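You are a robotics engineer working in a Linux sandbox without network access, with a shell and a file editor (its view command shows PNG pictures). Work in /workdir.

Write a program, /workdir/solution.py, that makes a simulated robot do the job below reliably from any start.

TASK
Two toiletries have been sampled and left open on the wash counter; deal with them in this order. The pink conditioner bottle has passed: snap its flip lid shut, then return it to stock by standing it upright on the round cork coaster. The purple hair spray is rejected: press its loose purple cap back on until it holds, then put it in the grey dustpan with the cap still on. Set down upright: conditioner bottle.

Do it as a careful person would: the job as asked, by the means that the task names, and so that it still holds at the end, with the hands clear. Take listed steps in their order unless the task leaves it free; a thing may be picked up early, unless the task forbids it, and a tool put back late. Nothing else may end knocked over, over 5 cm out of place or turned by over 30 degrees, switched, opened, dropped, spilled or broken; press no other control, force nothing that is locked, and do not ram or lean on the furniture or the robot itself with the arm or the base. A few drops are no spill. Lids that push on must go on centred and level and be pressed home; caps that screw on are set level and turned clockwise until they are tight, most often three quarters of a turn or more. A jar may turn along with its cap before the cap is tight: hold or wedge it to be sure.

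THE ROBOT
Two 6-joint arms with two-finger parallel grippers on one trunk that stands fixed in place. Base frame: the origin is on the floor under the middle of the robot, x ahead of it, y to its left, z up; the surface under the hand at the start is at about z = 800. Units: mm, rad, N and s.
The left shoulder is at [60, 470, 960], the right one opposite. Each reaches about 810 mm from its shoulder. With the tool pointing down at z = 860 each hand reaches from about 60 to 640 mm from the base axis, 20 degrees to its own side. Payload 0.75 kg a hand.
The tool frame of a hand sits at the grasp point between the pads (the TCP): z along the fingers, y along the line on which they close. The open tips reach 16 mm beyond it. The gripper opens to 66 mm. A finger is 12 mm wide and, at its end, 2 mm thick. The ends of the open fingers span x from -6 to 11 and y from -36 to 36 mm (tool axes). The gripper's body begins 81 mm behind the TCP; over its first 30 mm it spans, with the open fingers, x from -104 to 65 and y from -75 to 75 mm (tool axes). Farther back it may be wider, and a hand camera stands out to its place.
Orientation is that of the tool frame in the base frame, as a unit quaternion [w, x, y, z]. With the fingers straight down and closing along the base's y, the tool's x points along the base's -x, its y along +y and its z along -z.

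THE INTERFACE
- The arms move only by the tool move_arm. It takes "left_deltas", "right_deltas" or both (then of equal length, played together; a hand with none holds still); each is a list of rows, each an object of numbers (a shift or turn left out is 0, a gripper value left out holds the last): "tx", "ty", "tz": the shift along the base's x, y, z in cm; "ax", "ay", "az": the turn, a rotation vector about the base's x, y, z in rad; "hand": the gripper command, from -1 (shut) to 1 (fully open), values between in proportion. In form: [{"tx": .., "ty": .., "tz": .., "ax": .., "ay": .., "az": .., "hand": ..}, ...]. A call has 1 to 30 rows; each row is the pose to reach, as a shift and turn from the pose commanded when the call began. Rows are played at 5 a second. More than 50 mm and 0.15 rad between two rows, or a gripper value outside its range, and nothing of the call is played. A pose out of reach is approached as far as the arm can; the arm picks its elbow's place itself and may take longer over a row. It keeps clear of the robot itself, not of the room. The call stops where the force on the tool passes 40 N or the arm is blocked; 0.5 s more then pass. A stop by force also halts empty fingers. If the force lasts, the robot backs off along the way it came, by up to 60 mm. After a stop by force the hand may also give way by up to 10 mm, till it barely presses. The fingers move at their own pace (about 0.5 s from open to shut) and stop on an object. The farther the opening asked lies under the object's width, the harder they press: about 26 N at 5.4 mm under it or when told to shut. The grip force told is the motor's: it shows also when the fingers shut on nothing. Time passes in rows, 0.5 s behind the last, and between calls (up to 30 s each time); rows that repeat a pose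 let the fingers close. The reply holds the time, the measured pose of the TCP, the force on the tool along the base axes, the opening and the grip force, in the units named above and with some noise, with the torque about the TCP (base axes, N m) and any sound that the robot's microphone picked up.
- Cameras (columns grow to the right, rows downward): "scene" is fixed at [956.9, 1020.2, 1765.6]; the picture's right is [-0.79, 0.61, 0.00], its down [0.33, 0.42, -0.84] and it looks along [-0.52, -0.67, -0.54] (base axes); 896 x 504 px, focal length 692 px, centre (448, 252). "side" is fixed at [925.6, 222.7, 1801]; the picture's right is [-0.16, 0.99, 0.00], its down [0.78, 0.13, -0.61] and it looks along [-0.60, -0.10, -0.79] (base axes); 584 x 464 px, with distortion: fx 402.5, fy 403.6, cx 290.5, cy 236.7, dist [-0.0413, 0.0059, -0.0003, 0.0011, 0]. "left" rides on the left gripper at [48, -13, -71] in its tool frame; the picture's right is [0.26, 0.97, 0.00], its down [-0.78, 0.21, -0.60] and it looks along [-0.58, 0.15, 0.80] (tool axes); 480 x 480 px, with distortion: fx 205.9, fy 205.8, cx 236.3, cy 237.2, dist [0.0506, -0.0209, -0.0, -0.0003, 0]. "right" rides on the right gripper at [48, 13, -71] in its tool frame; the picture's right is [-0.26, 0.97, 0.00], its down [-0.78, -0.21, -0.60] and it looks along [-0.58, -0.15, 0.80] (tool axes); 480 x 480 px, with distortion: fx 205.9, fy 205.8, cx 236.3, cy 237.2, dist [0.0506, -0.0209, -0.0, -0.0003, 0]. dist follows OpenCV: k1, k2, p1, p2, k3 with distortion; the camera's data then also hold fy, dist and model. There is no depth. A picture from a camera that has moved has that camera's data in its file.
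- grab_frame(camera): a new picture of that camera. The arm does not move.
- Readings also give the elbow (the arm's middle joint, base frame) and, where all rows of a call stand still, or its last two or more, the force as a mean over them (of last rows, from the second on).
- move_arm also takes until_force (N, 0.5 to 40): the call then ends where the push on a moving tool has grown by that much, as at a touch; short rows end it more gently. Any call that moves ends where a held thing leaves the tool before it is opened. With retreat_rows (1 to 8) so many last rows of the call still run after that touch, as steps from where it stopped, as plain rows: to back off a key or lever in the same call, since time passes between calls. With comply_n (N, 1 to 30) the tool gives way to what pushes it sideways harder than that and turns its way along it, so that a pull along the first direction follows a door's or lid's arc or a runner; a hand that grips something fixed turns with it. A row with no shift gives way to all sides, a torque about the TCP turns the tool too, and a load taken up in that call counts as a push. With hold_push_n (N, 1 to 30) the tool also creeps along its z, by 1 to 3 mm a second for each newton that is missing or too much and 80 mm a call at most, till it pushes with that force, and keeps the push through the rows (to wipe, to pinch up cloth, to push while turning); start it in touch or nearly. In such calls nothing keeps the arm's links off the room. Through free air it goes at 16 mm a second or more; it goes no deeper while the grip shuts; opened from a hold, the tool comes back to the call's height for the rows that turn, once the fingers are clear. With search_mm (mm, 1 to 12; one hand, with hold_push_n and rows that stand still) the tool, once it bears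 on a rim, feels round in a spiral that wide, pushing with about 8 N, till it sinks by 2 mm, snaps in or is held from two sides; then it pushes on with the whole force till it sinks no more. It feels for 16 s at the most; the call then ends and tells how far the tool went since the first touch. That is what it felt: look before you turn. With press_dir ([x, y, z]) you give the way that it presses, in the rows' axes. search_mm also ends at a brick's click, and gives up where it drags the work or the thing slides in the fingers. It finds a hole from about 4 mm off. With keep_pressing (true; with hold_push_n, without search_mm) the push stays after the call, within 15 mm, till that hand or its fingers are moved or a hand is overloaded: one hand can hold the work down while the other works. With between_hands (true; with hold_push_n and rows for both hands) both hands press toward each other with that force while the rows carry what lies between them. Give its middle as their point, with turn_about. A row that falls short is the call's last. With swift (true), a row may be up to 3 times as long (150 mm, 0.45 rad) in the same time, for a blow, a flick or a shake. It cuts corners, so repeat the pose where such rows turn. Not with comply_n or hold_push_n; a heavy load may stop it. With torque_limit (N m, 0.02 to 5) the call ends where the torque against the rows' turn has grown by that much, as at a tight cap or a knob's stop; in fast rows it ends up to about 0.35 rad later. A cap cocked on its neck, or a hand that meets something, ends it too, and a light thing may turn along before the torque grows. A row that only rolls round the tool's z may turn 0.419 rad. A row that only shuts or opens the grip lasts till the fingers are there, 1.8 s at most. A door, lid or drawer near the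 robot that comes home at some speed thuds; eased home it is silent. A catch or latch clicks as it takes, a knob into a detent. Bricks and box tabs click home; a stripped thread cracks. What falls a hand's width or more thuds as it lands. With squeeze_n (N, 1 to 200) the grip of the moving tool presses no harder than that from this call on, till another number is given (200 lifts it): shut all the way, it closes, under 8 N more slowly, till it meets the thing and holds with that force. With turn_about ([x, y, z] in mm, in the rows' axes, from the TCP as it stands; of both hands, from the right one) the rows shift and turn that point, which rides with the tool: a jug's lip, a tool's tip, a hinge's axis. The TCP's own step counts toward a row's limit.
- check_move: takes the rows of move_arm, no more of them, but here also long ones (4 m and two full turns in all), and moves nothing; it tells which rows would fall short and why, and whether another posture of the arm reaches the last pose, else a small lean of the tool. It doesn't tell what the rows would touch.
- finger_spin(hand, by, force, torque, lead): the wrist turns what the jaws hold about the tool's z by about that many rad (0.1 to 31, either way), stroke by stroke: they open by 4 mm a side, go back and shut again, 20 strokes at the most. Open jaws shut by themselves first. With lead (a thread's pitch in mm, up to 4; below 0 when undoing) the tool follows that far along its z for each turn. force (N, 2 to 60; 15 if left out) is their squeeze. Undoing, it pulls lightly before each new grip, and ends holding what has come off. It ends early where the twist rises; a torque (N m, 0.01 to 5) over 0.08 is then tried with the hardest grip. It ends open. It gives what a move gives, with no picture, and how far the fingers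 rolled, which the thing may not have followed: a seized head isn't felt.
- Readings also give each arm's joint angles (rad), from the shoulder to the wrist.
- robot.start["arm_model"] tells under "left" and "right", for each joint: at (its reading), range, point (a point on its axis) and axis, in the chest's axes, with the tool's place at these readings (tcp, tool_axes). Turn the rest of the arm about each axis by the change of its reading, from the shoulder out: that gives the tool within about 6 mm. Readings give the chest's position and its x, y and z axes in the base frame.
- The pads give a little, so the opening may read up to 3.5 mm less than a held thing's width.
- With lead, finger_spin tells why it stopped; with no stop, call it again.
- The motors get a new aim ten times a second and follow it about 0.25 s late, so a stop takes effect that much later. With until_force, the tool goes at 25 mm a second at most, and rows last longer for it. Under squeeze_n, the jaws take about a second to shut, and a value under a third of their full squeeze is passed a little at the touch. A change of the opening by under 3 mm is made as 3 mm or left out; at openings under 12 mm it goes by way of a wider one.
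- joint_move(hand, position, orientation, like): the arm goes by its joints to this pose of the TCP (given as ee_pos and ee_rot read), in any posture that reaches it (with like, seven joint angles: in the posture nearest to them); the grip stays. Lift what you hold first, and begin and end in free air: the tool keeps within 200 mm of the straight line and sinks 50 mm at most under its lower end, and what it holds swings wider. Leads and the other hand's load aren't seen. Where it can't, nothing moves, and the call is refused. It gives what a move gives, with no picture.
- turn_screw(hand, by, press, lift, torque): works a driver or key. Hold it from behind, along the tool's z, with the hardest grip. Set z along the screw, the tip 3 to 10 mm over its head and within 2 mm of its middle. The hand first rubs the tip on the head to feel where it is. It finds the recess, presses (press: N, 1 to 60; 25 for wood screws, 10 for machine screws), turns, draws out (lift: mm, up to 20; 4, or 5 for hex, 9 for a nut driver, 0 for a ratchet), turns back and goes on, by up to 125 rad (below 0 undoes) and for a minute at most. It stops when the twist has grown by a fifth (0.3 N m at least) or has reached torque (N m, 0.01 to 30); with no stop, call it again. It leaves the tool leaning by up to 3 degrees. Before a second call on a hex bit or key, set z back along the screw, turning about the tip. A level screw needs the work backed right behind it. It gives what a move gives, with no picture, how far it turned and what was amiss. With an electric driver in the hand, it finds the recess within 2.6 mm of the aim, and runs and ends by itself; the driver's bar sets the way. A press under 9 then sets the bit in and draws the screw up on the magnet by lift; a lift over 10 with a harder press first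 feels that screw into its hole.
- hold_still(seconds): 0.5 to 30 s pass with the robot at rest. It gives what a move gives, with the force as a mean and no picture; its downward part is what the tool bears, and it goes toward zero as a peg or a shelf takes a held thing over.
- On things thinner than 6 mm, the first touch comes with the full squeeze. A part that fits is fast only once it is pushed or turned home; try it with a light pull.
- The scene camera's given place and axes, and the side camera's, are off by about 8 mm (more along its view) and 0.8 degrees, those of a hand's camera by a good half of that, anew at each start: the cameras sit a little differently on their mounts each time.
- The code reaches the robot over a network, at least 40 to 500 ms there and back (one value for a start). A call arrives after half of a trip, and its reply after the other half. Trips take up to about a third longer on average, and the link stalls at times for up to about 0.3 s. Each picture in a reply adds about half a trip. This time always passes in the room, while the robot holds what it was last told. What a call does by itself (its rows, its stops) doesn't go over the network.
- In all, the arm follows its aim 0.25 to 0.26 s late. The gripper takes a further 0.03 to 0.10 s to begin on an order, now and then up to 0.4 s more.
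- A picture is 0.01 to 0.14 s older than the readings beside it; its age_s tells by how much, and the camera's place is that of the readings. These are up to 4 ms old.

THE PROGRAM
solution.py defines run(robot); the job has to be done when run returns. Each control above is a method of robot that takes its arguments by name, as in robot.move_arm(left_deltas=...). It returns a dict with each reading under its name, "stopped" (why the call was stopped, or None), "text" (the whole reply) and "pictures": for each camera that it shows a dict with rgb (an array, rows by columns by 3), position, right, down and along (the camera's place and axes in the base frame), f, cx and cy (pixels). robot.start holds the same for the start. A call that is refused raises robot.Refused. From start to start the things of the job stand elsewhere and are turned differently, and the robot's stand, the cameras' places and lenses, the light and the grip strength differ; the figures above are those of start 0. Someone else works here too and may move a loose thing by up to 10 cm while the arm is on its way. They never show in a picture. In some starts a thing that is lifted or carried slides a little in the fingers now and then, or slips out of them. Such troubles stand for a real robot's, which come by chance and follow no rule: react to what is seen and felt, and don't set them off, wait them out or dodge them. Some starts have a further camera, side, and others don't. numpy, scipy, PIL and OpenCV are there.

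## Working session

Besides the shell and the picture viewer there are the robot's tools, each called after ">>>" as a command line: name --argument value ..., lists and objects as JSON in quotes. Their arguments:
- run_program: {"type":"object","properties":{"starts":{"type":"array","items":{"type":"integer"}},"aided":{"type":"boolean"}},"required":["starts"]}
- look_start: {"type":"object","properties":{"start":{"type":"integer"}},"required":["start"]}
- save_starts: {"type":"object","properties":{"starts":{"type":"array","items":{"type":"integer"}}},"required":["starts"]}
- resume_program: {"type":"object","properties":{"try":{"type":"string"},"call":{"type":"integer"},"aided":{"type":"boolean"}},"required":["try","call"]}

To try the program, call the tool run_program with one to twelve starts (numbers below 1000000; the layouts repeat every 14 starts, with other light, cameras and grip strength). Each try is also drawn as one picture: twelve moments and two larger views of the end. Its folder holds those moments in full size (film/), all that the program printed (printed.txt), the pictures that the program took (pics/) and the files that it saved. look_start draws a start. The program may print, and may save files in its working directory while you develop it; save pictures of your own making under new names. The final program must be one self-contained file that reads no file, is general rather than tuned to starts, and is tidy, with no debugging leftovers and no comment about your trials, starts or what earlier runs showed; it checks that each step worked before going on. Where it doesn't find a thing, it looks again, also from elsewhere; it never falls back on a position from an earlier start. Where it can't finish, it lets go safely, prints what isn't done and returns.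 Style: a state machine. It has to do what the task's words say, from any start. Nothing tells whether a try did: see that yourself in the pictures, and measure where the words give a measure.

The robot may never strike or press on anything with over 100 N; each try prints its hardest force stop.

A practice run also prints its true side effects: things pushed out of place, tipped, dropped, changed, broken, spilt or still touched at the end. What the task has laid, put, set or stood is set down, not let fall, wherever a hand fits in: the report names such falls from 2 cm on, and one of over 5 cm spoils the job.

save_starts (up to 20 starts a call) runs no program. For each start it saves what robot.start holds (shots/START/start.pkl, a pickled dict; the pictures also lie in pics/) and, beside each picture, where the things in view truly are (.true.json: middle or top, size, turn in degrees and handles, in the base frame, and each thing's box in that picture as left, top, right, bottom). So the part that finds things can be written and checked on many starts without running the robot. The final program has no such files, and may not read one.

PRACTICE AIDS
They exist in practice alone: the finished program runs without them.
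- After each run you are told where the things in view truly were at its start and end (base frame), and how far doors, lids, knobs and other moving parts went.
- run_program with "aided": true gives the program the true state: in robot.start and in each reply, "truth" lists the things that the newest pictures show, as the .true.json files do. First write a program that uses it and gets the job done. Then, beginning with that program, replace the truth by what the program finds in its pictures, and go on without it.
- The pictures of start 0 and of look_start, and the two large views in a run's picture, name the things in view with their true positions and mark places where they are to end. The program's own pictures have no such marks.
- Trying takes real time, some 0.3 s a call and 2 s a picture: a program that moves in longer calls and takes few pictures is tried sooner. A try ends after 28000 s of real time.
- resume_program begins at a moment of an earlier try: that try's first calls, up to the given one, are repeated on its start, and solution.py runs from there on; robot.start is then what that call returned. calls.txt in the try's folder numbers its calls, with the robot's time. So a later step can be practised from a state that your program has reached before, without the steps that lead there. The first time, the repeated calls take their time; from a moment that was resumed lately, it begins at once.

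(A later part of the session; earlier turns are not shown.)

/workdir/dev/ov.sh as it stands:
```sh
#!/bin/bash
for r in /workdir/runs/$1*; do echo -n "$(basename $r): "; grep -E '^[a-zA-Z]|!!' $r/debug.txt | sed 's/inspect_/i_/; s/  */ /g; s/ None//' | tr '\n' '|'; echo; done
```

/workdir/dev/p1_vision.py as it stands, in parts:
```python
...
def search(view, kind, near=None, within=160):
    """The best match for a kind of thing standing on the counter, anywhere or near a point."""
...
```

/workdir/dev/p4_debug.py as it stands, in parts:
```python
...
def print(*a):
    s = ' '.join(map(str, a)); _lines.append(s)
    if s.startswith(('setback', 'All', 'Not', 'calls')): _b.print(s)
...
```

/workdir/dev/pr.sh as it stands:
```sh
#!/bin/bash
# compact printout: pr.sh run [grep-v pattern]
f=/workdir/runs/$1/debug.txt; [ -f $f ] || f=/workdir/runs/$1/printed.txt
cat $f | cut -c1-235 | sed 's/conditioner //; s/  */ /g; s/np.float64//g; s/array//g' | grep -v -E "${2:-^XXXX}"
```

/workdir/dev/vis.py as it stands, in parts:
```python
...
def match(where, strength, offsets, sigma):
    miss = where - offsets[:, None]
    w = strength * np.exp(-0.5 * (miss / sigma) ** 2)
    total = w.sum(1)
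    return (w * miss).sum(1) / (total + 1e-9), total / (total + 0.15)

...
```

>>> run_program --starts '[5000,5001,5002,5003,5004,5005,5006,5007,5008,5009,5010,5011]' --aided true

```text
start 5000: the program ran to its end; ended at 172 s after 162 calls; force stops 0; side effects: none; picture: runs/028_start5000/film.png
truly, at the start (base frame, mm): conditioner bottle flip lid middle [565.0, 270.0, 1012.0], turned to 120.0 degrees (shut 0.0, open 150.0); conditioner bottle middle [530.0, 270.0, 897.0], turned -90.0 degrees; coaster middle [350.0, 320.0, 803.0], turned -90.0 degrees; hair spray can middle [442.0, -159.0, 877.0], turned 61.0 degrees; dustpan top [420.0, 130.0, 805.0], turned -90.0 degrees; dustpan middle [420.0, 168.0, 832.0], turned -90.0 degrees
truly, at the end (base frame, mm): conditioner bottle flip lid middle [355.0, 315.0, 1006.0], turned to -0.0 degrees (shut 0.0, open 150.0); conditioner bottle middle [356.0, 315.0, 903.0], turned -87.0 degrees; coaster middle [351.0, 320.0, 803.0], turned -90.0 degrees; hair spray can middle [422.0, 133.0, 881.0], turned 79.0 degrees; dustpan top [420.0, 130.0, 805.0], turned -90.0 degrees; lid middle [422.0, 134.0, 948.0], turned -48.0 degrees; dustpan middle [420.0, 168.0, 832.0], turned -90.0 degrees
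truly, parts that move: conditioner bottle flip lid turns from 0 (shut) to 150 (open) degrees: 120 at the start, -0 to 121 on the way, -0 at the end; top left vanity drawer slides from 0 (shut) to 465 (open) mm: 0 at the start, 0 to 0 on the way, 0 at the end; second left vanity drawer slides from 0 (shut) to 465 (open) mm: 0 at the start, 0 to 0 on the way, 0 at the end
All done.
calls 162 clock 172.2 real 397

start 5001: the program ran to its end; ended at 179 s after 169 calls; force stops 0; side effects: none; picture: runs/028_start5001/film.png
truly, at the start (base frame, mm): conditioner bottle flip lid middle [515.0, 70.0, 1012.0], turned to 120.0 degrees (shut 0.0, open 150.0); conditioner bottle middle [480.0, 70.0, 897.0], turned -90.0 degrees; coaster middle [300.0, 120.0, 803.0], turned -90.0 degrees; hair spray can middle [417.0, -340.0, 877.0], turned 152.0 degrees; dustpan top [370.0, -70.0, 805.0], turned -90.0 degrees; lid middle [290.0, -280.0, 821.0], turned -90.0 degrees; dustpan middle [370.0, -32.0, 832.0], turned -90.0 degrees
truly, at the end (base frame, mm): conditioner bottle flip lid middle [289.0, 119.0, 1006.0], turned to -0.0 degrees (shut 0.0, open 150.0); conditioner bottle middle [290.0, 119.0, 903.0], turned -90.0 degrees; coaster middle [300.0, 120.0, 803.0], turned -90.0 degrees; hair spray can middle [356.0, -68.0, 881.0], turned -167.0 degrees; dustpan top [370.0, -70.0, 805.0], turned -90.0 degrees; lid middle [356.0, -67.0, 948.0], turned -61.0 degrees; dustpan middle [370.0, -32.0, 832.0], turned -90.0 degrees
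truly, parts that move: conditioner bottle flip lid turns from 0 (shut) to 150 (open) degrees: 120 at the start, -0 to 120 on the way, -0 at the end; top left vanity drawer slides from 0 (shut) to 465 (open) mm: 0 at the start, 0 to 0 on the way, 0 at the end; pop-up plug slides from 0 (shut) to 11 (open) mm: -0 at the start, -0 to -0 on the way, -0 at the end; second left vanity drawer slides from 0 (shut) to 465 (open) mm: 0 at the start, 0 to 0 on the way, 0 at the end
All done.
calls 169 clock 179.2 real 437

start 5002: the program ran to its end; ended at 259 s after 164 calls; force stops 0; side effects: none; picture: runs/028_start5002/film.png
truly, at the start (base frame, mm): conditioner bottle flip lid middle [565.0, 120.0, 1012.0], turned to 120.0 degrees (shut 0.0, open 150.0); conditioner bottle middle [530.0, 120.0, 897.0], turned -90.0 degrees; coaster middle [350.0, 170.0, 803.0], turned -90.0 degrees; hair spray can middle [418.0, -204.0, 877.0], turned -2.0 degrees; dustpan top [420.0, -20.0, 805.0], turned -90.0 degrees; lid middle [340.0, -230.0, 821.0], turned -90.0 degrees; dustpan middle [420.0, 18.0, 832.0], turned -90.0 degrees
truly, at the end (base frame, mm): conditioner bottle flip lid middle [351.0, 171.0, 1006.0], turned to -0.0 degrees (shut 0.0, open 150.0); conditioner bottle middle [351.0, 171.0, 903.0], turned -90.0 degrees; coaster middle [351.0, 169.0, 803.0], turned -90.0 degrees; hair spray can middle [429.0, -21.0, 881.0], turned 23.0 degrees; dustpan top [420.0, -20.0, 805.0], turned -90.0 degrees; lid middle [429.0, -20.0, 948.0], turned -77.0 degrees; dustpan middle [420.0, 18.0, 832.0], turned -90.0 degrees
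truly, parts that move: conditioner bottle flip lid turns from 0 (shut) to 150 (open) degrees: 120 at the start, -0 to 120 on the way, -0 at the end; top left vanity drawer slides from 0 (shut) to 465 (open) mm: 0 at the start, 0 to 0 on the way, 0 at the end; second left vanity drawer slides from 0 (shut) to 465 (open) mm: 0 at the start, 0 to 0 on the way, 0 at the end
All done.
calls 164 clock 258.5 real 492

start 5003: the program ran to its end; ended at 180 s after 162 calls; force stops 0; side effects: none; picture: runs/028_start5003/film.png
truly, at the start (base frame, mm): conditioner bottle flip lid middle [565.0, 70.0, 1012.0], turned to 120.0 degrees (shut 0.0, open 150.0); conditioner bottle middle [530.0, 70.0, 897.0], turned -90.0 degrees; coaster middle [350.0, 120.0, 803.0], turned -90.0 degrees; hair spray can middle [422.0, -358.0, 877.0], turned -20.0 degrees; dustpan top [420.0, -70.0, 805.0], turned -90.0 degrees; lid middle [340.0, -280.0, 821.0], turned -90.0 degrees; dustpan middle [420.0, -32.0, 832.0], turned -90.0 degrees
truly, at the end (base frame, mm): conditioner bottle flip lid middle [353.0, 120.0, 1006.0], turned to -0.0 degrees (shut 0.0, open 150.0); conditioner bottle middle [353.0, 120.0, 903.0], turned -89.0 degrees; coaster middle [350.0, 120.0, 803.0], turned -90.0 degrees; hair spray can middle [420.0, -63.0, 881.0], turned 19.0 degrees; dustpan top [420.0, -70.0, 805.0], turned -90.0 degrees; lid middle [420.0, -62.0, 948.0], turned -49.0 degrees; dustpan middle [420.0, -32.0, 832.0], turned -90.0 degrees
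truly, parts that move: conditioner bottle flip lid turns from 0 (shut) to 150 (open) degrees: 120 at the start, -0 to 120.8 on the way, -0 at the end; top left vanity drawer slides from 0 (shut) to 465 (open) mm: 0 at the start, 0 to 0 on the way, 0 at the end; second left vanity drawer slides from 0 (shut) to 465 (open) mm: 0 at the start, 0 to 0 on the way, 0 at the end
All done.
calls 162 clock 179.6 real 427

start 5004: the program ran to its end; ended at 288 s after 219 calls; force stops 0; side effects: none; picture: runs/028_start5004/film.png
truly, at the start (base frame, mm): conditioner bottle flip lid middle [515.0, 170.0, 1012.0], turned to 120.0 degrees (shut 0.0, open 150.0); conditioner bottle middle [480.0, 170.0, 897.0], turned -90.0 degrees; coaster middle [300.0, 220.0, 803.0], turned -90.0 degrees; hair spray can middle [410.0, -209.0, 877.0], turned 58.0 degrees; dustpan top [370.0, 30.0, 805.0], turned -90.0 degrees; lid middle [290.0, -180.0, 821.0], turned -90.0 degrees; dustpan middle [370.0, 68.0, 832.0], turned -90.0 degrees; hairbrush middle [576.0, 313.0, 820.0], turned -42.0 degrees
truly, at the end (base frame, mm): conditioner bottle flip lid middle [289.0, 209.0, 1006.0], turned to -0.0 degrees (shut 0.0, open 150.0); conditioner bottle middle [290.0, 209.0, 903.0], turned -93.0 degrees; coaster middle [300.0, 220.0, 803.0], turned -90.0 degrees; hair spray can middle [359.0, 36.0, 881.0], turned 89.0 degrees; dustpan top [370.0, 30.0, 805.0], turned -90.0 degrees; lid middle [359.0, 37.0, 948.0], turned -71.0 degrees; dustpan middle [370.0, 68.0, 832.0], turned -90.0 degrees; hairbrush middle [576.0, 313.0, 820.0], turned -42.0 degrees
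truly, parts that move: conditioner bottle flip lid turns from 0 (shut) to 150 (open) degrees: 120 at the start, -0 to 120 on the way, -0 at the end; top left vanity drawer slides from 0 (shut) to 465 (open) mm: 0 at the start, 0 to 0 on the way, 0 at the end; pop-up plug slides from 0 (shut) to 11 (open) mm: -0 at the start, -0 to -0 on the way, -0 at the end; second left vanity drawer slides from 0 (shut) to 465 (open) mm: 0 at the start, 0 to 0 on the way, 0 at the end
setback: the load has slid in the fingers
All done.
calls 219 clock 288.2 real 579

start 5005: the program ran to its end; ended at 206 s after 166 calls; force stops 0; side effects: none; picture: runs/028_start5005/film.png
truly, at the start (base frame, mm): conditioner bottle flip lid middle [515.0, 120.0, 1012.0], turned to 120.0 degrees (shut 0.0, open 150.0); conditioner bottle middle [480.0, 120.0, 897.0], turned -90.0 degrees; coaster middle [300.0, 170.0, 803.0], turned -90.0 degrees; hair spray can middle [369.0, -343.0, 877.0], turned -137.0 degrees; dustpan top [370.0, -20.0, 805.0], turned -90.0 degrees; lid middle [290.0, -230.0, 821.0], turned -90.0 degrees; dustpan middle [370.0, 18.0, 832.0], turned -90.0 degrees
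truly, at the end (base frame, mm): conditioner bottle flip lid middle [299.0, 166.0, 1006.0], turned to -0.0 degrees (shut 0.0, open 150.0); conditioner bottle middle [299.0, 166.0, 903.0], turned -89.0 degrees; coaster middle [300.0, 170.0, 803.0], turned -90.0 degrees; hair spray can middle [389.0, -15.0, 881.0], turned -102.0 degrees; dustpan top [370.0, -20.0, 805.0], turned -90.0 degrees; lid middle [389.0, -14.0, 948.0], turned -58.0 degrees; dustpan middle [370.0, 18.0, 832.0], turned -90.0 degrees
truly, parts that move: conditioner bottle flip lid turns from 0 (shut) to 150 (open) degrees: 120 at the start, -0 to 120.5 on the way, -0 at the end; top left vanity drawer slides from 0 (shut) to 465 (open) mm: 0 at the start, 0 to 0 on the way, 0 at the end; second left vanity drawer slides from 0 (shut) to 465 (open) mm: 0 at the start, 0 to 0 on the way, 0 at the end
All done.
calls 166 clock 205.9 real 480

start 5006: the program ran to its end; ended at 178 s after 165 calls; force stops 0; side effects: none; picture: runs/028_start5006/film.png
truly, at the start (base frame, mm): conditioner bottle flip lid middle [515.0, 70.0, 1012.0], turned to 120.0 degrees (shut 0.0, open 150.0); conditioner bottle middle [480.0, 70.0, 897.0], turned -90.0 degrees; coaster middle [300.0, 120.0, 803.0], turned -90.0 degrees; hair spray can middle [414.0, -394.0, 877.0], turned 173.0 degrees; dustpan top [370.0, -70.0, 805.0], turned -90.0 degrees; lid middle [290.0, -280.0, 821.0], turned -90.0 degrees; dustpan middle [370.0, -32.0, 832.0], turned -90.0 degrees
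truly, at the end (base frame, mm): conditioner bottle flip lid middle [301.0, 116.0, 1006.0], turned to -0.0 degrees (shut 0.0, open 150.0); conditioner bottle middle [302.0, 116.0, 903.0], turned -89.0 degrees; coaster middle [301.0, 119.0, 803.0], turned -90.0 degrees; hair spray can middle [348.0, -54.0, 881.0], turned -137.0 degrees; dustpan top [370.0, -70.0, 805.0], turned -90.0 degrees; lid middle [348.0, -53.0, 948.0], turned -58.0 degrees; dustpan middle [370.0, -32.0, 832.0], turned -90.0 degrees
truly, parts that move: conditioner bottle flip lid turns from 0 (shut) to 150 (open) degrees: 120 at the start, -0 to 120 on the way, -0 at the end; top left vanity drawer slides from 0 (shut) to 465 (open) mm: 0 at the start, 0 to 0 on the way, 0 at the end; second left vanity drawer slides from 0 (shut) to 465 (open) mm: 0 at the start, 0 to 0 on the way, 0 at the end; pop-up plug slides from 0 (shut) to 11 (open) mm: -0 at the start, -0 to -0 on the way, -0 at the end
All done.
calls 165 clock 177.9 real 440

start 5007: the program ran to its end; ended at 182 s after 161 calls; force stops 0; side effects: none; picture: runs/028_start5007/film.png
truly, at the start (base frame, mm): conditioner bottle flip lid middle [565.0, 120.0, 1012.0], turned to 120.0 degrees (shut 0.0, open 150.0); conditioner bottle middle [530.0, 120.0, 897.0], turned -90.0 degrees; coaster middle [350.0, 170.0, 803.0], turned -90.0 degrees; hair spray can middle [479.0, -303.0, 877.0], turned 177.0 degrees; dustpan top [420.0, -20.0, 805.0], turned -90.0 degrees; lid middle [340.0, -230.0, 821.0], turned -90.0 degrees; dustpan middle [420.0, 18.0, 832.0], turned -90.0 degrees
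truly, at the end (base frame, mm): conditioner bottle flip lid middle [345.0, 168.0, 1006.0], turned to -0.0 degrees (shut 0.0, open 150.0); conditioner bottle middle [346.0, 168.0, 903.0], turned -91.0 degrees; coaster middle [350.0, 170.0, 803.0], turned -90.0 degrees; hair spray can middle [416.0, -7.0, 881.0], turned -149.0 degrees; dustpan top [420.0, -20.0, 805.0], turned -90.0 degrees; lid middle [416.0, -6.0, 948.0], turned -65.0 degrees; dustpan middle [420.0, 18.0, 832.0], turned -90.0 degrees
truly, parts that move: conditioner bottle flip lid turns from 0 (shut) to 150 (open) degrees: 120 at the start, -0 to 124.1 on the way, -0 at the end; top left vanity drawer slides from 0 (shut) to 465 (open) mm: 0 at the start, 0 to 0 on the way, 0 at the end; second left vanity drawer slides from 0 (shut) to 465 (open) mm: 0 at the start, 0 to 0 on the way, 0 at the end; pop-up plug slides from 0 (shut) to 11 (open) mm: -0 at the start, -0 to -0 on the way, -0 at the end
All done.
calls 161 clock 182.2 real 416

start 5008: the program ran to its end; ended at 244 s after 169 calls; force stops 0; side effects: none; picture: runs/028_start5008/film.png
truly, at the start (base frame, mm): conditioner bottle flip lid middle [515.0, 220.0, 1012.0], turned to 120.0 degrees (shut 0.0, open 150.0); conditioner bottle middle [480.0, 220.0, 897.0], turned -90.0 degrees; coaster middle [300.0, 270.0, 803.0], turned -90.0 degrees; hair spray can middle [373.0, -170.0, 877.0], turned -39.0 degrees; dustpan top [370.0, 80.0, 805.0], turned -90.0 degrees; lid middle [290.0, -130.0, 821.0], turned -90.0 degrees; dustpan middle [370.0, 118.0, 832.0], turned -90.0 degrees
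truly, at the end (base frame, mm): conditioner bottle flip lid middle [308.0, 268.0, 1006.0], turned to -0.0 degrees (shut 0.0, open 150.0); conditioner bottle middle [308.0, 268.0, 903.0], turned -87.0 degrees; coaster middle [301.0, 269.0, 803.0], turned -90.0 degrees; hair spray can middle [376.0, 80.0, 881.0], turned -11.0 degrees; dustpan top [370.0, 80.0, 805.0], turned -90.0 degrees; lid middle [376.0, 81.0, 948.0], turned -45.0 degrees; dustpan middle [370.0, 118.0, 832.0], turned -90.0 degrees
truly, parts that move: conditioner bottle flip lid turns from 0 (shut) to 150 (open) degrees: 120 at the start, -0 to 126.5 on the way, -0 at the end; top left vanity drawer slides from 0 (shut) to 465 (open) mm: 0 at the start, 0 to 0 on the way, 0 at the end; second left vanity drawer slides from 0 (shut) to 465 (open) mm: 0 at the start, 0 to 0 on the way, 0 at the end
All done.
calls 169 clock 244.0 real 506

start 5009: the program ran to its end; ended at 212 s after 168 calls; force stops 0; side effects: none; picture: runs/028_start5009/film.png
truly, at the start (base frame, mm): conditioner bottle flip lid middle [565.0, 120.0, 1012.0], turned to 120.0 degrees (shut 0.0, open 150.0); conditioner bottle middle [530.0, 120.0, 897.0], turned -90.0 degrees; coaster middle [350.0, 170.0, 803.0], turned -90.0 degrees; hair spray can middle [424.0, -344.0, 877.0], turned -33.0 degrees; dustpan top [420.0, -20.0, 805.0], turned -90.0 degrees; lid middle [340.0, -230.0, 821.0], turned -90.0 degrees; dustpan middle [420.0, 18.0, 832.0], turned -90.0 degrees
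truly, at the end (base frame, mm): conditioner bottle flip lid middle [345.0, 178.0, 1006.0], turned to -0.0 degrees (shut 0.0, open 150.0); conditioner bottle middle [345.0, 178.0, 903.0], turned -89.0 degrees; coaster middle [351.0, 169.0, 803.0], turned -90.0 degrees; hair spray can middle [417.0, -16.0, 881.0], turned 8.0 degrees; dustpan top [420.0, -20.0, 805.0], turned -90.0 degrees; lid middle [417.0, -16.0, 948.0], turned -59.0 degrees; dustpan middle [420.0, 18.0, 832.0], turned -90.0 degrees
truly, parts that move: conditioner bottle flip lid turns from 0 (shut) to 150 (open) degrees: 120 at the start, -0 to 120 on the way, -0 at the end; top left vanity drawer slides from 0 (shut) to 465 (open) mm: 0 at the start, 0 to 0 on the way, 0 at the end; second left vanity drawer slides from 0 (shut) to 465 (open) mm: 0 at the start, 0 to 0 on the way, 0 at the end
All done.
calls 168 clock 211.7 real 454

start 5010: the program ran to its end; ended at 256 s after 169 calls; force stops 0; side effects: none; picture: runs/028_start5010/film.png
truly, at the start (base frame, mm): conditioner bottle flip lid middle [515.0, 170.0, 1012.0], turned to 120.0 degrees (shut 0.0, open 150.0); conditioner bottle middle [480.0, 170.0, 897.0], turned -90.0 degrees; coaster middle [300.0, 220.0, 803.0], turned -90.0 degrees; hair spray can middle [377.0, -263.0, 877.0], turned 76.0 degrees; dustpan top [370.0, 30.0, 805.0], turned -90.0 degrees; lid middle [290.0, -180.0, 821.0], turned -90.0 degrees; dustpan middle [370.0, 68.0, 832.0], turned -90.0 degrees
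truly, at the end (base frame, mm): conditioner bottle flip lid middle [304.0, 218.0, 1006.0], turned to -0.0 degrees (shut 0.0, open 150.0); conditioner bottle middle [305.0, 218.0, 903.0], turned -88.0 degrees; coaster middle [301.0, 220.0, 803.0], turned -90.0 degrees; hair spray can middle [390.0, 22.0, 881.0], turned 113.0 degrees; dustpan top [370.0, 30.0, 805.0], turned -90.0 degrees; lid middle [390.0, 23.0, 948.0], turned -21.0 degrees; dustpan middle [370.0, 68.0, 832.0], turned -90.0 degrees
truly, parts that move: conditioner bottle flip lid turns from 0 (shut) to 150 (open) degrees: 120 at the start, -0 to 120.5 on the way, -0 at the end; top left vanity drawer slides from 0 (shut) to 465 (open) mm: 0 at the start, 0 to 0 on the way, 0 at the end; second left vanity drawer slides from 0 (shut) to 465 (open) mm: 0 at the start, 0 to 0 on the way, 0 at the end
All done.
calls 169 clock 256.1 real 542

start 5011: the program ran to its end; ended at 201 s after 168 calls; force stops 0; side effects: none; picture: runs/028_start5011/film.png
truly, at the start (base frame, mm): conditioner bottle flip lid middle [515.0, 120.0, 1012.0], turned to 120.0 degrees (shut 0.0, open 150.0); conditioner bottle middle [480.0, 120.0, 897.0], turned -90.0 degrees; coaster middle [300.0, 170.0, 803.0], turned -90.0 degrees; hair spray can middle [352.0, -313.0, 877.0], turned -155.0 degrees; dustpan top [370.0, -20.0, 805.0], turned -90.0 degrees; lid middle [290.0, -230.0, 821.0], turned -90.0 degrees; dustpan middle [370.0, 18.0, 832.0], turned -90.0 degrees
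truly, at the end (base frame, mm): conditioner bottle flip lid middle [305.0, 170.0, 1006.0], turned to -0.0 degrees (shut 0.0, open 150.0); conditioner bottle middle [305.0, 170.0, 903.0], turned -88.0 degrees; coaster middle [300.0, 170.0, 803.0], turned -90.0 degrees; hair spray can middle [382.0, -17.0, 881.0], turned -124.0 degrees; dustpan top [370.0, -20.0, 805.0], turned -90.0 degrees; lid middle [382.0, -16.0, 948.0], turned -35.0 degrees; dustpan middle [370.0, 18.0, 832.0], turned -90.0 degrees
truly, parts that move: conditioner bottle flip lid turns from 0 (shut) to 150 (open) degrees: 120 at the start, -0 to 120.9 on the way, -0 at the end; top left vanity drawer slides from 0 (shut) to 465 (open) mm: 0 at the start, 0 to 0 on the way, 0 at the end; second left vanity drawer slides from 0 (shut) to 465 (open) mm: 0 at the start, 0 to 0 on the way, 0 at the end
All done.
calls 168 clock 201.2 real 461
```

```bash
cd /workdir; dev/ov.sh 028; dev/pr.sh 028_start5004 | sed -n '/take_bottle/,/inspect_spray/p' | cut -c1-210 | head -90
```

```text
028_start5000: i_bottle|tip_lid|snap_lid| !! 27 click|i_bottle|take_bottle|stand_bottle|i_bottle|i_spray|take_cap|fit_cap|press_cap| !! 118 snap|i_spray|take_can|bin_can|i_spray|All done.|calls 162 clock 172.2 real 397|
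028_start5001: i_bottle|tip_lid|snap_lid| !! 29 click|i_bottle|take_bottle|stand_bottle|i_bottle|i_spray|take_cap|fit_cap|press_cap| !! 124 snap|i_spray|take_can|bin_can|i_spray|All done.|calls 169 clock 179.2 real 437|
028_start5002: i_bottle|tip_lid|snap_lid| !! 25 click|i_bottle|take_bottle|stand_bottle|i_bottle|i_spray|take_cap|fit_cap|press_cap| !! 122 snap|i_spray|take_can|bin_can|i_spray|All done.|calls 164 clock 258.5 real 492|
028_start5003: i_bottle|tip_lid|snap_lid| !! 27 click|i_bottle|take_bottle|stand_bottle|i_bottle|i_spray|take_cap|fit_cap|press_cap| !! 118 snap|i_spray|take_can|bin_can|i_spray|All done.|calls 162 clock 179.6 real 427|
028_start5004: i_bottle|tip_lid|snap_lid| !! 29 click|i_bottle|take_bottle|stand_bottle|setback: the load has slid in the fingers|i_bottle|take_bottle|stand_bottle|i_bottle|i_spray|take_cap|fit_cap|press_cap| !! 172 snap|i_spray|take_can|bin_can|i_spray|All done.|calls 219 clock 288.2 real 579|
028_start5005: i_bottle|tip_lid|snap_lid| !! 25 click|i_bottle|take_bottle|stand_bottle|i_bottle|i_spray|take_cap|fit_cap|press_cap| !! 120 snap|i_spray|take_can|bin_can|i_spray|All done.|calls 166 clock 205.9 real 480|
028_start5006: i_bottle|tip_lid|snap_lid| !! 23 click|i_bottle|take_bottle|stand_bottle|i_bottle|i_spray|take_cap|fit_cap|press_cap| !! 116 snap|i_spray|take_can|bin_can|i_spray|All done.|calls 165 clock 177.9 real 440|
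028_start5007: i_bottle|tip_lid|snap_lid| !! 27 click|i_bottle|take_bottle|stand_bottle|i_bottle|i_spray|take_cap|fit_cap|press_cap| !! 116 snap|i_spray|take_can|bin_can|i_spray|All done.|calls 161 clock 182.2 real 416|
028_start5008: i_bottle|tip_lid|snap_lid| !! 27 click|i_bottle|take_bottle|stand_bottle|i_bottle|i_spray|take_cap|fit_cap|press_cap| !! 124 snap|i_spray|take_can|bin_can|i_spray|All done.|calls 169 clock 244.0 real 506|
028_start5009: i_bottle|tip_lid|snap_lid| !! 29 click|i_bottle|take_bottle|stand_bottle|i_bottle|i_spray|take_cap|fit_cap|press_cap| !! 124 snap|i_spray|take_can|bin_can|i_spray|All done.|calls 168 clock 211.7 real 454|
028_start5010: i_bottle|tip_lid|snap_lid| !! 27 click|i_bottle|take_bottle|stand_bottle|i_bottle|i_spray|take_cap|fit_cap|press_cap| !! 123 snap|i_spray|take_can|bin_can|i_spray|All done.|calls 169 clock 256.1 real 542|
028_start5011: i_bottle|tip_lid|snap_lid| !! 27 click|i_bottle|take_bottle|stand_bottle|i_bottle|i_spray|take_cap|fit_cap|press_cap| !! 117 snap|i_spray|take_can|bin_can|i_spray|All done.|calls 168 clock 201.2 real 461|
take_bottle
 47 l move [215.8 79.7 -95.3] to [ 480.8 259. 1002.1] yaw -92 pitch 55 err [ 3.6 -1.6 -0.3] [-0.3 0. 0.2] F [-16.5, 1.0, -2.3] op 66.1 t 69.5
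 48 see bottle [487.7 171.9 800.3] yaw 178 lid 0.0 lean [3. 3.3] fit 0.83 col 1.00 true [481. 169. 897.] err [6.7 2.9 0.8] tilt 0 yaw 0 lid -0.0
 49 l move [11.6 19.8 -2.7] to [492.4 278.8 999.4] yaw -92 pitch 55 err [1.5 0.4 0.6] [-0.4 0.1 -0.2] F [-17.7, -0.7, -1.4] op 66.1 t 71.7
 50 see bottle [488.2 170.9 797.2] yaw 178 lid 0.0 lean [4.3 2.8] fit 0.81 col 1.00 true [481. 169. 897.] err [ 7.2 1.9 -2.3] tilt 0 yaw 0 lid -0.0
 51 l move [ -5.8 -49.5 -41.2] to [486.6 229.3 958.2] yaw -93 pitch 55 err [-3.6 1.1 -3.2] [ 0.4 0.7 -0.7] F [3.4, 0.9, 6.2] op 66.1 t 74.4
 52 see bottle [486.9 172.4 798.8] yaw 177 lid 0.0 lean [3.9 2.9] fit 0.81 col 1.00 true [481. 169. 897.] err [ 5.9 3.4 -0.7] tilt 0 yaw 0 lid -0.0
 53 l move [ 2.7 -57.6 -32.1] to [489.3 171.7 926.1] yaw -93 pitch 55 err [ 2.4 -0.7 3.3] [-0.4 -0.6 0. ] F [-15.8, 5.4, 3.3] op 66.1 t 77.1
 54 see bottle [485.3 173.7 800.9] yaw 179 lid 0.0 lean [0.8 2.5] fit 0.77 col 0.80 true [481. 169. 897.] err [4.3 4.7 1.4] tilt 0 yaw 0 lid -0.0
 55 l move [-6.2 1.9 1.6] to [483.1 173.6 927.7] yaw -90 pitch 55 err [-2.2 -0.1 2.8] [-0.3 -0.3 0.1] F [18.8, -4.7, -5.5] op 66.1 t 78.9
 56 see bottle [485.8 173.6 802.1] yaw 180 lid 0.0 lean [0.4 3.1] fit 0.80 col 0.82 true [481. 169. 897.] err [4.8 4.6 2.6] tilt 0 yaw 0 lid -0.0
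 57 grip (0,) {} 43.0
 58 l move [ 2. -0.5 16.9] to [484.1 173. 944.8] yaw -90 pitch 55 err [ 2. -0.5 -5.1] [ 0.5 -0.1 0.1] F [-0.7, 0.2, -13.5] op 43.0 t 83.0
 59 held bottle [487.4 167.1 818.5] yaw -179 lid 0.0 lean [-0.4 3.1] fit 0.65 col 0.77 in hand [100.9 3. 76.1] d [-2.7 -0.7 4.8] true [480. 170. 915.] err [ 7.4 -2.9 1. ] tilt 2 yaw 0 lid -0.0
stand_bottle
 61 marks False {'scene': (([308.7, 229. ]), (0.72)), 'side': (([297.1, 230.7]), (0.69))}
 62 l move [ 0.5 -0.6 85.8] to [ 484.6 172.4 1030.6] yaw -90 pitch 55 err [ 0.5 -0.6 0.2] [-0. -0.1 -0.1] F [-0.7, -1.3, -13.2] op 43.0 t 87.0
 63 held bottle [484.5 172.6 896.3] yaw -179 lid 0.0 lean [0. 5.6] fit 0.69 col 0.75 in hand [110.3 5.3 76.4] d [9.4 2.3 0.2] true [481. 172. 998.] err [ 3.5 0.6 -4.2] tilt 2 yaw 0 lid -0.0
 65 marks False {'scene': (([308.7, 229. ]), (0.72)), 'side': (([297.1, 230.7]), (0.69))}
 66 l move [-96.4 27.8 -4.2] to [ 388.2 200.2 1026.4] yaw -91 pitch 55 err [-2.2 -0. -4. ] [ 0.5 0.9 -0.2] F [17.4, -6.6, -5.0] op 42.8 t 91.3
 67 held bottle [387.5 201.2 890.1] yaw -179 lid 0.0 lean [-1. 3.] fit 0.70 col 0.66 in hand [113.7 0.9 75.1] d [ 3.4 -4.4 -1.3] true [383. 199. 993.] err [ 4.5 2.2 -5.4] tilt 1 yaw -1 lid -0.0
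 69 marks False {'scene': (([308.7, 229. ]), (0.72)), 'side': (([297.1, 230.7]), (0.69))}
setback: the load has slid in the fingers
 70 l move [ 1.6 -1. 20.9] to [ 389.8 199.2 1047.3] yaw -91 pitch 55 err [ 1.6 -1. 0.9] [-0.1 -0.3 0. ] F [1.2, -0.1, -12.9] op 42.8 t 94.6
 71 l move [ 96.3 -24.9 -68.3] to [486.1 174.3 979. ] yaw -91 pitch 56 err [-0.4 1.7 -1.3] [0.1 0. 0.4] F [-17.2, 5.2, -3.1] op 42.8 t 97.0
 72 l press [ 0.2 -1.8 1.1] to [486.3 172.5 980.1] yaw -91 pitch 56 err [-0.2 -0.1 -0.2] [-0.2 -0.1 0. ] F [-16.9, 6.0, -4.1] op 42.8 t 98.3
 73 l press [-4.2 0.2 -9. ] to [482.1 172.7 971.1] yaw -92 pitch 56 err [-4.4 0.1 -3.2] [ 0. 0.4 -0.6] F [3.9, 0.7, 3.9] op 42.8 t 99.7
 74 l press [ 3.2 -0.9 -1.9] to [485.3 171.8 969.2] yaw -92 pitch 56 err [-1.2 -0.8 0.9] [-0. -0.1 -0.6] F [-17.0, 7.2, -2.4] op 42.8 t 101.1
 75 l press [-4. 0.2 -9.8] to [481.3 172. 959.4] yaw -92 pitch 56 err [-5.2 -0.6 -2.9] [ 0.1 0.5 -0.8] F [3.2, -0.8, 3.9] op 42.8 t 102.5
 76 l press [ 4.8 0.8 -1.1] to [486.1 172.8 958.3] yaw -91 pitch 56 err [-0.4 0.2 2. ] [ 0.1 -0.2 -0.4] F [-9.7, 2.9, 0.0] op 42.8 t 104.0
 77 l press [-2.6 2.1 -9.7] to [483.5 174.9 948.6] yaw -92 pitch 56 err [-3. 2.3 -1.7] [ 0.2 0.4 -0.4] F [3.5, -1.4, 3.2] op 42.8 t 105.4
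 78 l press [ 1.4 -2.9 -3.4] to [484.9 172. 945.2] yaw -92 pitch 56 err [-1.6 -0.6 0.9] [ 0.1 -0. -0.7] F [-15.7, 6.2, -2.1] op 42.8 t 106.8
 79 l press [-4. -0.3 -8.5] to [480.9 171.7 936.7] yaw -92 pitch 56 err [-5.6 -0.9 -1.6] [-0.1 0.5 -0.9] F [4.4, -0.8, 3.4] op 42.8 t 108.2
 80 l press [ 4.1 1. -3.2] to [485. 172.7 933.5] yaw -91 pitch 56 err [-1.5 0.1 1.2] [-0.1 -0.1 -0.5] F [-16.9, 5.9, -0.8] op 42.8 t 109.6
 81 l press [-1.7 1.1 -4.7] to [483.3 173.8 928.8] yaw -92 pitch 56 err [-3.2 1.2 2.5] [-0.3 0.4 -0.3] F [2.5, 1.2, 7.0] op 42.8 t 111.0
 82 l press [ 1.4 -3.6 -0.5] to [484.7 170.2 928.3] yaw -91 pitch 57 err [-1.8 -2.4 8. ] [-0.8 -0.1 -0.3] F [-17.6, 5.8, 4.5] op 42.8 t 112.6
 83 l move [ 0.1 -0.8 0.2] to [484.8 169.4 928.5] yaw -91 pitch 57 err [ 0.1 -0.8 0.2] [-0.1 -0.2 -0.2] F [-15.1, 4.5, -2.5] op 42.8 t 113.6
 84 grip (66.0,) {} 65.9
 85 l move [-0.9 68.2 47.1] to [484.4 236.4 977.3] yaw -91 pitch 58 err [-2.2 0.7 4.1] [-0.7 -0.1 -0. ] F [11.4, -3.9, -5.6] op 65.9 t 117.4
inspect_bottle
 86 l move [-139.2 29.2 123.8] to [ 345.2 265.6 1101.1] yaw -36 pitch 15 err [-0.1 -2.9 1.1] [-0.1 -0.1 -0.2] F [1.4, 0.5, -9.2] op 65.9 t 121.2
 87 see bottle [472.1 148.2 801.4] yaw 175 lid 3.5 lean [1.8 1. ] fit 0.82 col 0.91 true [480. 165. 897.] err [ -7.9 -16.8 1.9] tilt 0 yaw -2 lid -0.0
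 88 see bottle [472.5 148.7 803.2] yaw 176 lid 0.0 lean [1.9 0.7] fit 0.82 col 0.91 true [480. 165. 897.] err [ -7.5 -16.3 3.7] tilt 0 yaw -2 lid -0.0
 89 l move [-162.9 77.6 2.7] to [ 182.3 343.2 1103.8] yaw -45 pitch 15 err [ 0.4 -0.6 3.8] [ 0.2 -0.2 0.1] F [7.5, -4.7, 7.7] op 65.9 t 125.1
 90 see coaster [288.2 202.6 803.7] yaw 0 lid 0.0 lean [1.9 0.7] fit 0.84 col 1.00 true [300. 220. 803.] err [-11.8 -17.4 3.7] tilt 0
 93 l move [ 80.5 -180.9 -8. ] to [ 262.8 162.3 1095.8] yaw -58 pitch 14 err [-1.3 0.5 -4.2] [0.3 0.7 0.2] F [-6.8, 10.7, -8.0] op 65.9 t 129.0
 94 see dustpan [358.8 19.3 797.2] yaw 87 lid 0.0 lean [2.9 0.4] fit 0.72 col 0.85 true [370. 30. 805.] err [-11.2 -10.7 -2.8] tilt None
take_bottle
 95 l move [219.8 95.5 -96. ] to [482.6 257.8 999.8] yaw -94 pitch 55 err [ 2.2 2.9 -2. ] [ 0.2 -0.5 0.2] F [-17.2, 1.2, -0.8] op 65.9 t 133.1
 96 see bottle [486.8 166.8 799.6] yaw 176 lid 0.0 lean [3.5 3. ] fit 0.80 col 1.00 true [480. 165. 897.] err [6.8 1.8 0.1] tilt 0 yaw -2 lid -0.0
 97 l move [13.1 15.1 -0.9] to [495.7 272.9 998.9] yaw -94 pitch 55 err [ 1. -0.2 0.7] [-0.1 0.2 -0. ] F [-17.6, -0.4, -1.2] op 65.9 t 135.1
 98 see bottle [486.2 165.2 797.3] yaw 175 lid 0.0 lean [4.7 2.7] fit 0.79 col 0.99 true [480. 165. 897.] err [ 6.2 0.2 -2.2] tilt 0 yaw -2 lid -0.0
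 99 l move [ -8.4 -51.9 -40.7] to [487.3 221. 958.2] yaw -96 pitch 55 err [-3.9 -1.3 -3.3] [ 0.1 0.8 -0. ] F [2.9, 1.2, 5.0] op 65.9 t 137.8
 100 see bottle [485.3 167.3 799.1] yaw 174 lid 0.0 lean [4.2 2.7] fit 0.81 col 1.00 true [480. 165. 897.] err [ 5.3 2.3 -0.4] tilt 0 yaw -2 lid -0.0
 101 l move [ -0.4 -55.5 -33.1] to [486.9 165.5 925.1] yaw -96 pitch 56 err [ 1.6 -1.8 2. ] [-0.8 -0.2 -0.6] F [-15.4, 6.0, 2.6] op 65.9 t 140.5
 102 see bottle [483. 167.7 800.8] yaw 174 lid 0.0 lean [1.5 1.8] fit 0.74 col 0.79 true [480. 165. 897.] err [3. 2.7 1.3] tilt 0 yaw -2 lid -0.0
 103 grip (0,) {} 43.4
 104 l move [ 1.9 -0.9 21.1] to [489.4 163.2 946.1] yaw -95 pitch 58 err [ 1.9 -0.9 -0.9] [ 0.6 -0.6 0.1] F [-1.4, 0.1, -6.2] op 42.8 t 145.4
 105 held bottle [488. 172.4 801.7] yaw 177 lid 0.0 lean [-5.3 0.3] fit 0.63 col 0.88 in hand [133.4 -13.3 54.6] d [26.3 -5. -8. ] true [484. 163. 899.] err [4. 9.4 0.2] tilt 1 yaw -5 lid -0.0
stand_bottle
 107 marks False {'scene': (([308.7, 229. ]), (0.71)), 'side': (([297.1, 230.6]), (0.68))}
 108 l move [-0.4 0.3 20.3] to [489. 163.5 966.4] yaw -95 pitch 58 err [-0.4 0.3 -0.8] [ 0.1 -0.3 -0. ] F [-1.3, -0.3, -13.5] op 42.8 t 148.6
 109 held bottle [488. 173. 821.5] yaw 179 lid 0.0 lean [-5.2 0.8] fit 0.66 col 0.87 in hand [133.9 -12.4 54.8] d [0.5 0.8 0.2] true [484. 164. 919.] err [4. 9. 0.] tilt 1 yaw -5 lid -0.0
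 111 marks False {'scene': (([308.7, 229. ]), (0.71)), 'side': (([297.1, 230.6]), (0.68))}
 112 l move [-46.1 80.8 -1.9] to [442.9 244.3 964.5] yaw -95 pitch 61 err [-3.6 1.5 -2.7] [ 0.6 1.2 -0. ] F [17.0, -3.5, -8.1] op 42.8 t 152.7
 113 held bottle [442.1 251.9 821.6] yaw 180 lid 0.0 lean [-0.5 1.3] fit 0.70 col 0.84 in hand [130.3 -9. 58.5] d [-3.6 3.4 3.7] true [437. 241. 918.] err [ 5.1 10.9 1.1] tilt 4 yaw -5 lid -0.0
 115 marks False {'scene': (([308.7, 229. ]), (0.71)), 'side': (([297.1, 230.6]), (0.68))}
 116 l move [-53. 57.1 4.2] to [389.9 301.4 968.7] yaw -94 pitch 65 err [-0.6 0.7 1. ] [-0.6 0.2 0. ] F [16.2, 0.5, -8.4] op 42.8 t 156.6
 117 held bottle [389.5 308.1 826.2] yaw -179 lid 0.0 lean [3.7 3.6] fit 0.76 col 0.78 in hand [129.4 -6.2 59.7] d [-0.9 2.8 1.2] true [385. 295. 923.] err [ 4.5 13.1 0.7] tilt 7 yaw -6 lid -0.0
 119 marks False {'scene': (([308.7, 229. ]), (0.71)), 'side': (([297.1, 230.6]), (0.68))}
 120 l move [-69.3 -10.7 0.2] to [320.6 290.7 968.9] yaw -95 pitch 64 err [-1.9 0.3 1.2] [ 0. -0.1 -0.6] F [14.6, 1.5, -7.5] op 42.8 t 160.3
 121 held bottle [321.2 296.1 827. ] yaw -178 lid 0.0 lean [2.9 4.2] fit 0.72 col 0.80 in hand [128.7 -4.4 59.9] d [-0.7 1.7 0.2] true [317. 284. 925.] err [ 4.2 12.1 -0.5] tilt 7 yaw -6 lid -0.0
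 123 marks False {'scene': (([308.7, 229. ]), (0.71)), 'side': (([297.1, 230.6]), (0.68))}
 124 l move [-20.2 -79.2 -1.9] to [300.4 211.5 967. ] yaw -94 pitch 64 err [ 0.7 -0.6 -0.7] [ 0.1 -0.3 -0.1] F [15.1, -2.8, -8.8] op 42.8 t 164.0
 125 held bottle [300.9 215.2 825. ] yaw 180 lid 0.0 lean [5.4 4.9] fit 0.81 col 0.79 in hand [125.1 -2.4 67.2] d [-3.6 2.1 7.3] true [296. 205. 923.] err [ 4.9 10.2 -0.5] tilt 7 yaw -6 lid -0.0
 127 marks False {'scene': (([308.7, 229. ]), (0.71)), 'side': (([297.1, 230.6]), (0.68))}
 128 l press [ -1.3 5.8 -14. ] to [299.1 217.3 953. ] yaw -95 pitch 60 err [ 0.9 -0.6 1.2] [-0.1 -0.1 0.5] F [-10.6, 4.1, -1.2] op 42.8 t 167.7
 129 l press [-0.2 0. -5.2] to [298.9 217.3 947.8] yaw -95 pitch 61 err [ 0.7 -0.6 2. ] [-0.3 0.3 1. ] F [0.8, -0.3, 6.3] op 42.8 t 169.1
 130 l press [ 0.9 -1. -0.7] to [299.8 216.3 947.1] yaw -94 pitch 61 err [ 1.6 -1.6 7.3] [-0.9 0.7 1.9] F [-1.7, -0.8, 11.7] op 42.8 t 170.7
 131 l move [ 0.8 -0.3 0.4] to [300.6 216. 947.5] yaw -94 pitch 61 err [ 0.8 -0.3 0.4] [-0. 0.2 0.3] F [6.1, -1.5, 1.7] op 42.8 t 171.7
 132 grip (66.0,) {} 65.9
 133 l move [ 6.6 69.2 40.3] to [307. 285.2 987.7] yaw -93 pitch 62 err [ 2.1 -1. 2.2] [-0.6 -0.8 0.7] F [-0.7, -2.2, -10.9] op 65.9 t 175.8
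inspect_bottle
 134 l move [-124.5 54.5 115.9] to [ 182.5 339.7 1103.6] yaw -48 pitch 15 err [-0.6 -2.5 3.6] [-0.6 0.2 -0.3] F [-3.6, 6.0, -10.7] op 65.9 t 179.4
 135 see bottle [277.7 189.6 809.2] yaw 352 lid 2.5 lean [1.5 0.5] fit 0.75 col 0.91 true [290. 209. 903.] err [-12.3 -19.4 3.7] tilt 0 yaw -3 lid -0.0
 136 see bottle [283.3 182. 812.3] yaw 352 lid 0.0 lean [ 0.1 -0.5] fit 0.74 col 0.91 true [290. 209. 903.] err [ -6.7 -27. 6.8] tilt 0 yaw -3 lid -0.0
 137 see coaster [295.8 193. 807.7] yaw 0 lid 0.0 lean [ 0.1 -0.5] fit 0.85 col 0.88 true [300. 220. 803.] err [ -4.2 -27. 7.7] tilt 0
 138 l move [ 121.4 -158.9 36.9] to [ 303.9 180.8 1140.5] yaw 96 pitch 1 err [-0.8 -0.9 0.6] [ 0.2 -0.3 0. ] F [-11.2, 12.2, -13.4] op 65.9 t 184.7
inspect_spray
```

View /workdir/runs/028_start5004/film.png

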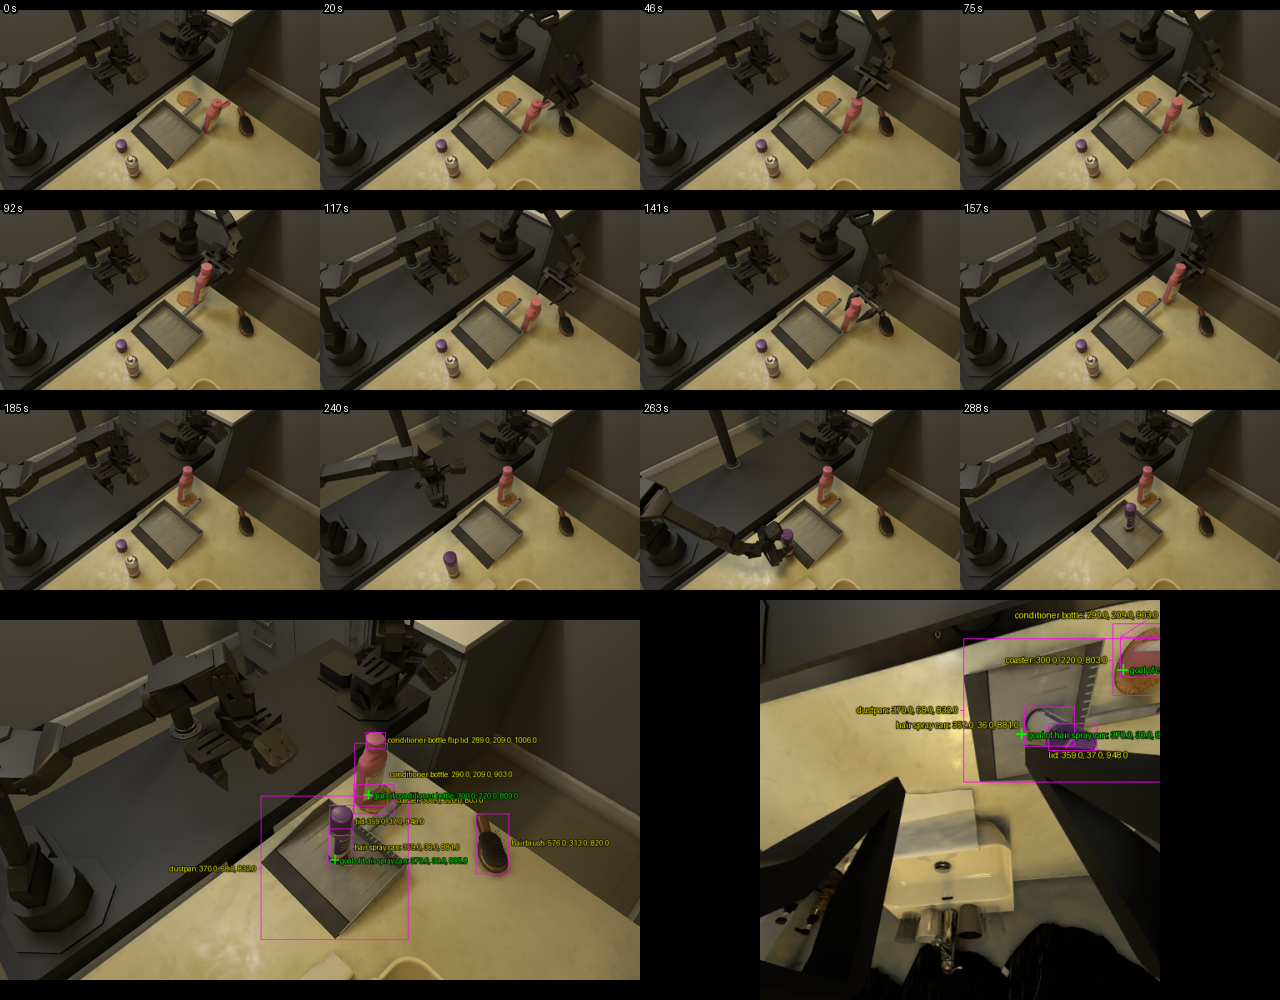

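```bash
cd /workdir; python3 - <<'EOF'
import re,glob
for f in sorted(glob.glob('runs/02[1238]_*/debug.txt')):
    st=None; mx={}
    for l in open(f):
        if re.match(r'^[a-z_]+$',l.strip()): st=l.strip()
        m=re.search(r'held (\w+).*?\[ *([-\d.]+) +([-\d.]+) +([-\d.]+) *\]',l)
        if m and st in('stand_bottle','bin_can'): mx[st]=max(mx.get(st,0),float(m[4]))
    if max(mx.values(),default=0)>845: print(f,mx)
print(len(glob.glob('runs/02[1238]_*/debug.txt')))
EOF
cat dev/rp.py | head -70
```

```text
runs/028_start5004/debug.txt {'stand_bottle': 896.3, 'bin_can': 818.5}
44
"""replay helper: views from a logged run"""
import sys,pickle,numpy as np,cv2,importlib.util
sys.path.insert(0,'/workdir'); sys.path.insert(0,'/workdir/dev')
src=open('/workdir/dev/p1_vision.py').read()+open('/workdir/dev/p2_motion.py').read()+open('/workdir/dev/p3_job.py').read()
import types
S=types.ModuleType('S'); sys.modules['S']=S; exec(compile(src,'S','exec'),S.__dict__)
globals().update({k:v for k,v in S.__dict__.items() if not k.startswith('__')})
np.set_printoptions(precision=1,suppress=True,linewidth=200)
_logs={}
def log(run):
    if run not in _logs: _logs[run]=pickle.load(open(f'/workdir/runs/{run}/log.pkl','rb'))
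    return _logs[run]
class FR:
    def __init__(s,r): s.start=r
def hand_view(run,n,side,lean,mount):
    e=log(run)[n]; arm=Arm(FR(e[3]),side); arm.lean=np.array(lean)*DEG; arm.mount=np.array(mount,float)
    v=View(e[2]['pictures'][side],arm)
    v.hide([arm.pos+finger(arm.opening,s,whole=True)@arm.read_rot.T for s in (1,-1)])
    return arm,v
def desc(th): return 'None' if th is None else '%s %s yaw %.0f lid %.1f lean %s fit %.2f col %.2f'%(th.kind.name[:8],th.foot,th.yaw/DEG,th.lid/DEG,th.lean/DEG,th.fit,th.colour)
def overlay(view,ths,label='',size=480,g=.6):
    im=np.ascontiguousarray(np.uint8(255*(np.clip(view.rgb,0,255)/255.)**g))
    for th,c in zip(ths,[(0,255,0),(0,255,255),(255,255,0)]):
        if th is not None:
            for part in view.parts(th): cv2.polylines(im,[cv2.convexHull(np.int32(view.project(part)*8))],True,c,1,cv2.LINE_AA,3)
    cv2.putText(im,label,(4,im.shape[0]-6),0,.7,(255,255,0),2)
    return cv2.resize(im,(size,size),interpolation=cv2.INTER_AREA) if im.shape[0]==im.shape[1] else im
def sheet(ims,name='/workdir/dev/s.png',n=4):
    ims=ims+[ims[0]*0]*(-len(ims)%n)
    cv2.imwrite(name,np.vstack([np.hstack(ims[i:i+n]) for i in range(0,len(ims),n)])[...,::-1])
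KINDS={'conditioner bottle':BOTTLE,'purple cap':CAP,'hair spray':CAN,'hair spray+cap':CAPPED_CAN,'coaster':COASTER,'dustpan':DUSTPAN}
def mk(d): return None if d is None else Thing(KINDS[d['kind']],d['foot'].copy(),d['yaw'],d['lid'],d['lean'].copy(),d['fit'],d['colour'])
def all_cases(pat='*'):
    import glob
    return [c for f in sorted(glob.glob(f'/workdir/dev/cases/{pat}.pkl')) for c in pickle.load(open(f,'rb'))]
def case_view(c,lean=None):
    side=c['side']; arm=Arm(FR(c['reading']),side); arm.lean=c['lean'] if lean is None else lean; arm.mount=c['mount']
    v=View(c['picture'],arm)
    v.hide([arm.pos+finger(arm.opening,s,whole=True)@arm.read_rot.T for s in (1,-1)])
    if c['held']: v.hide(v.parts(mk(c['held'])))
    return arm,v
```

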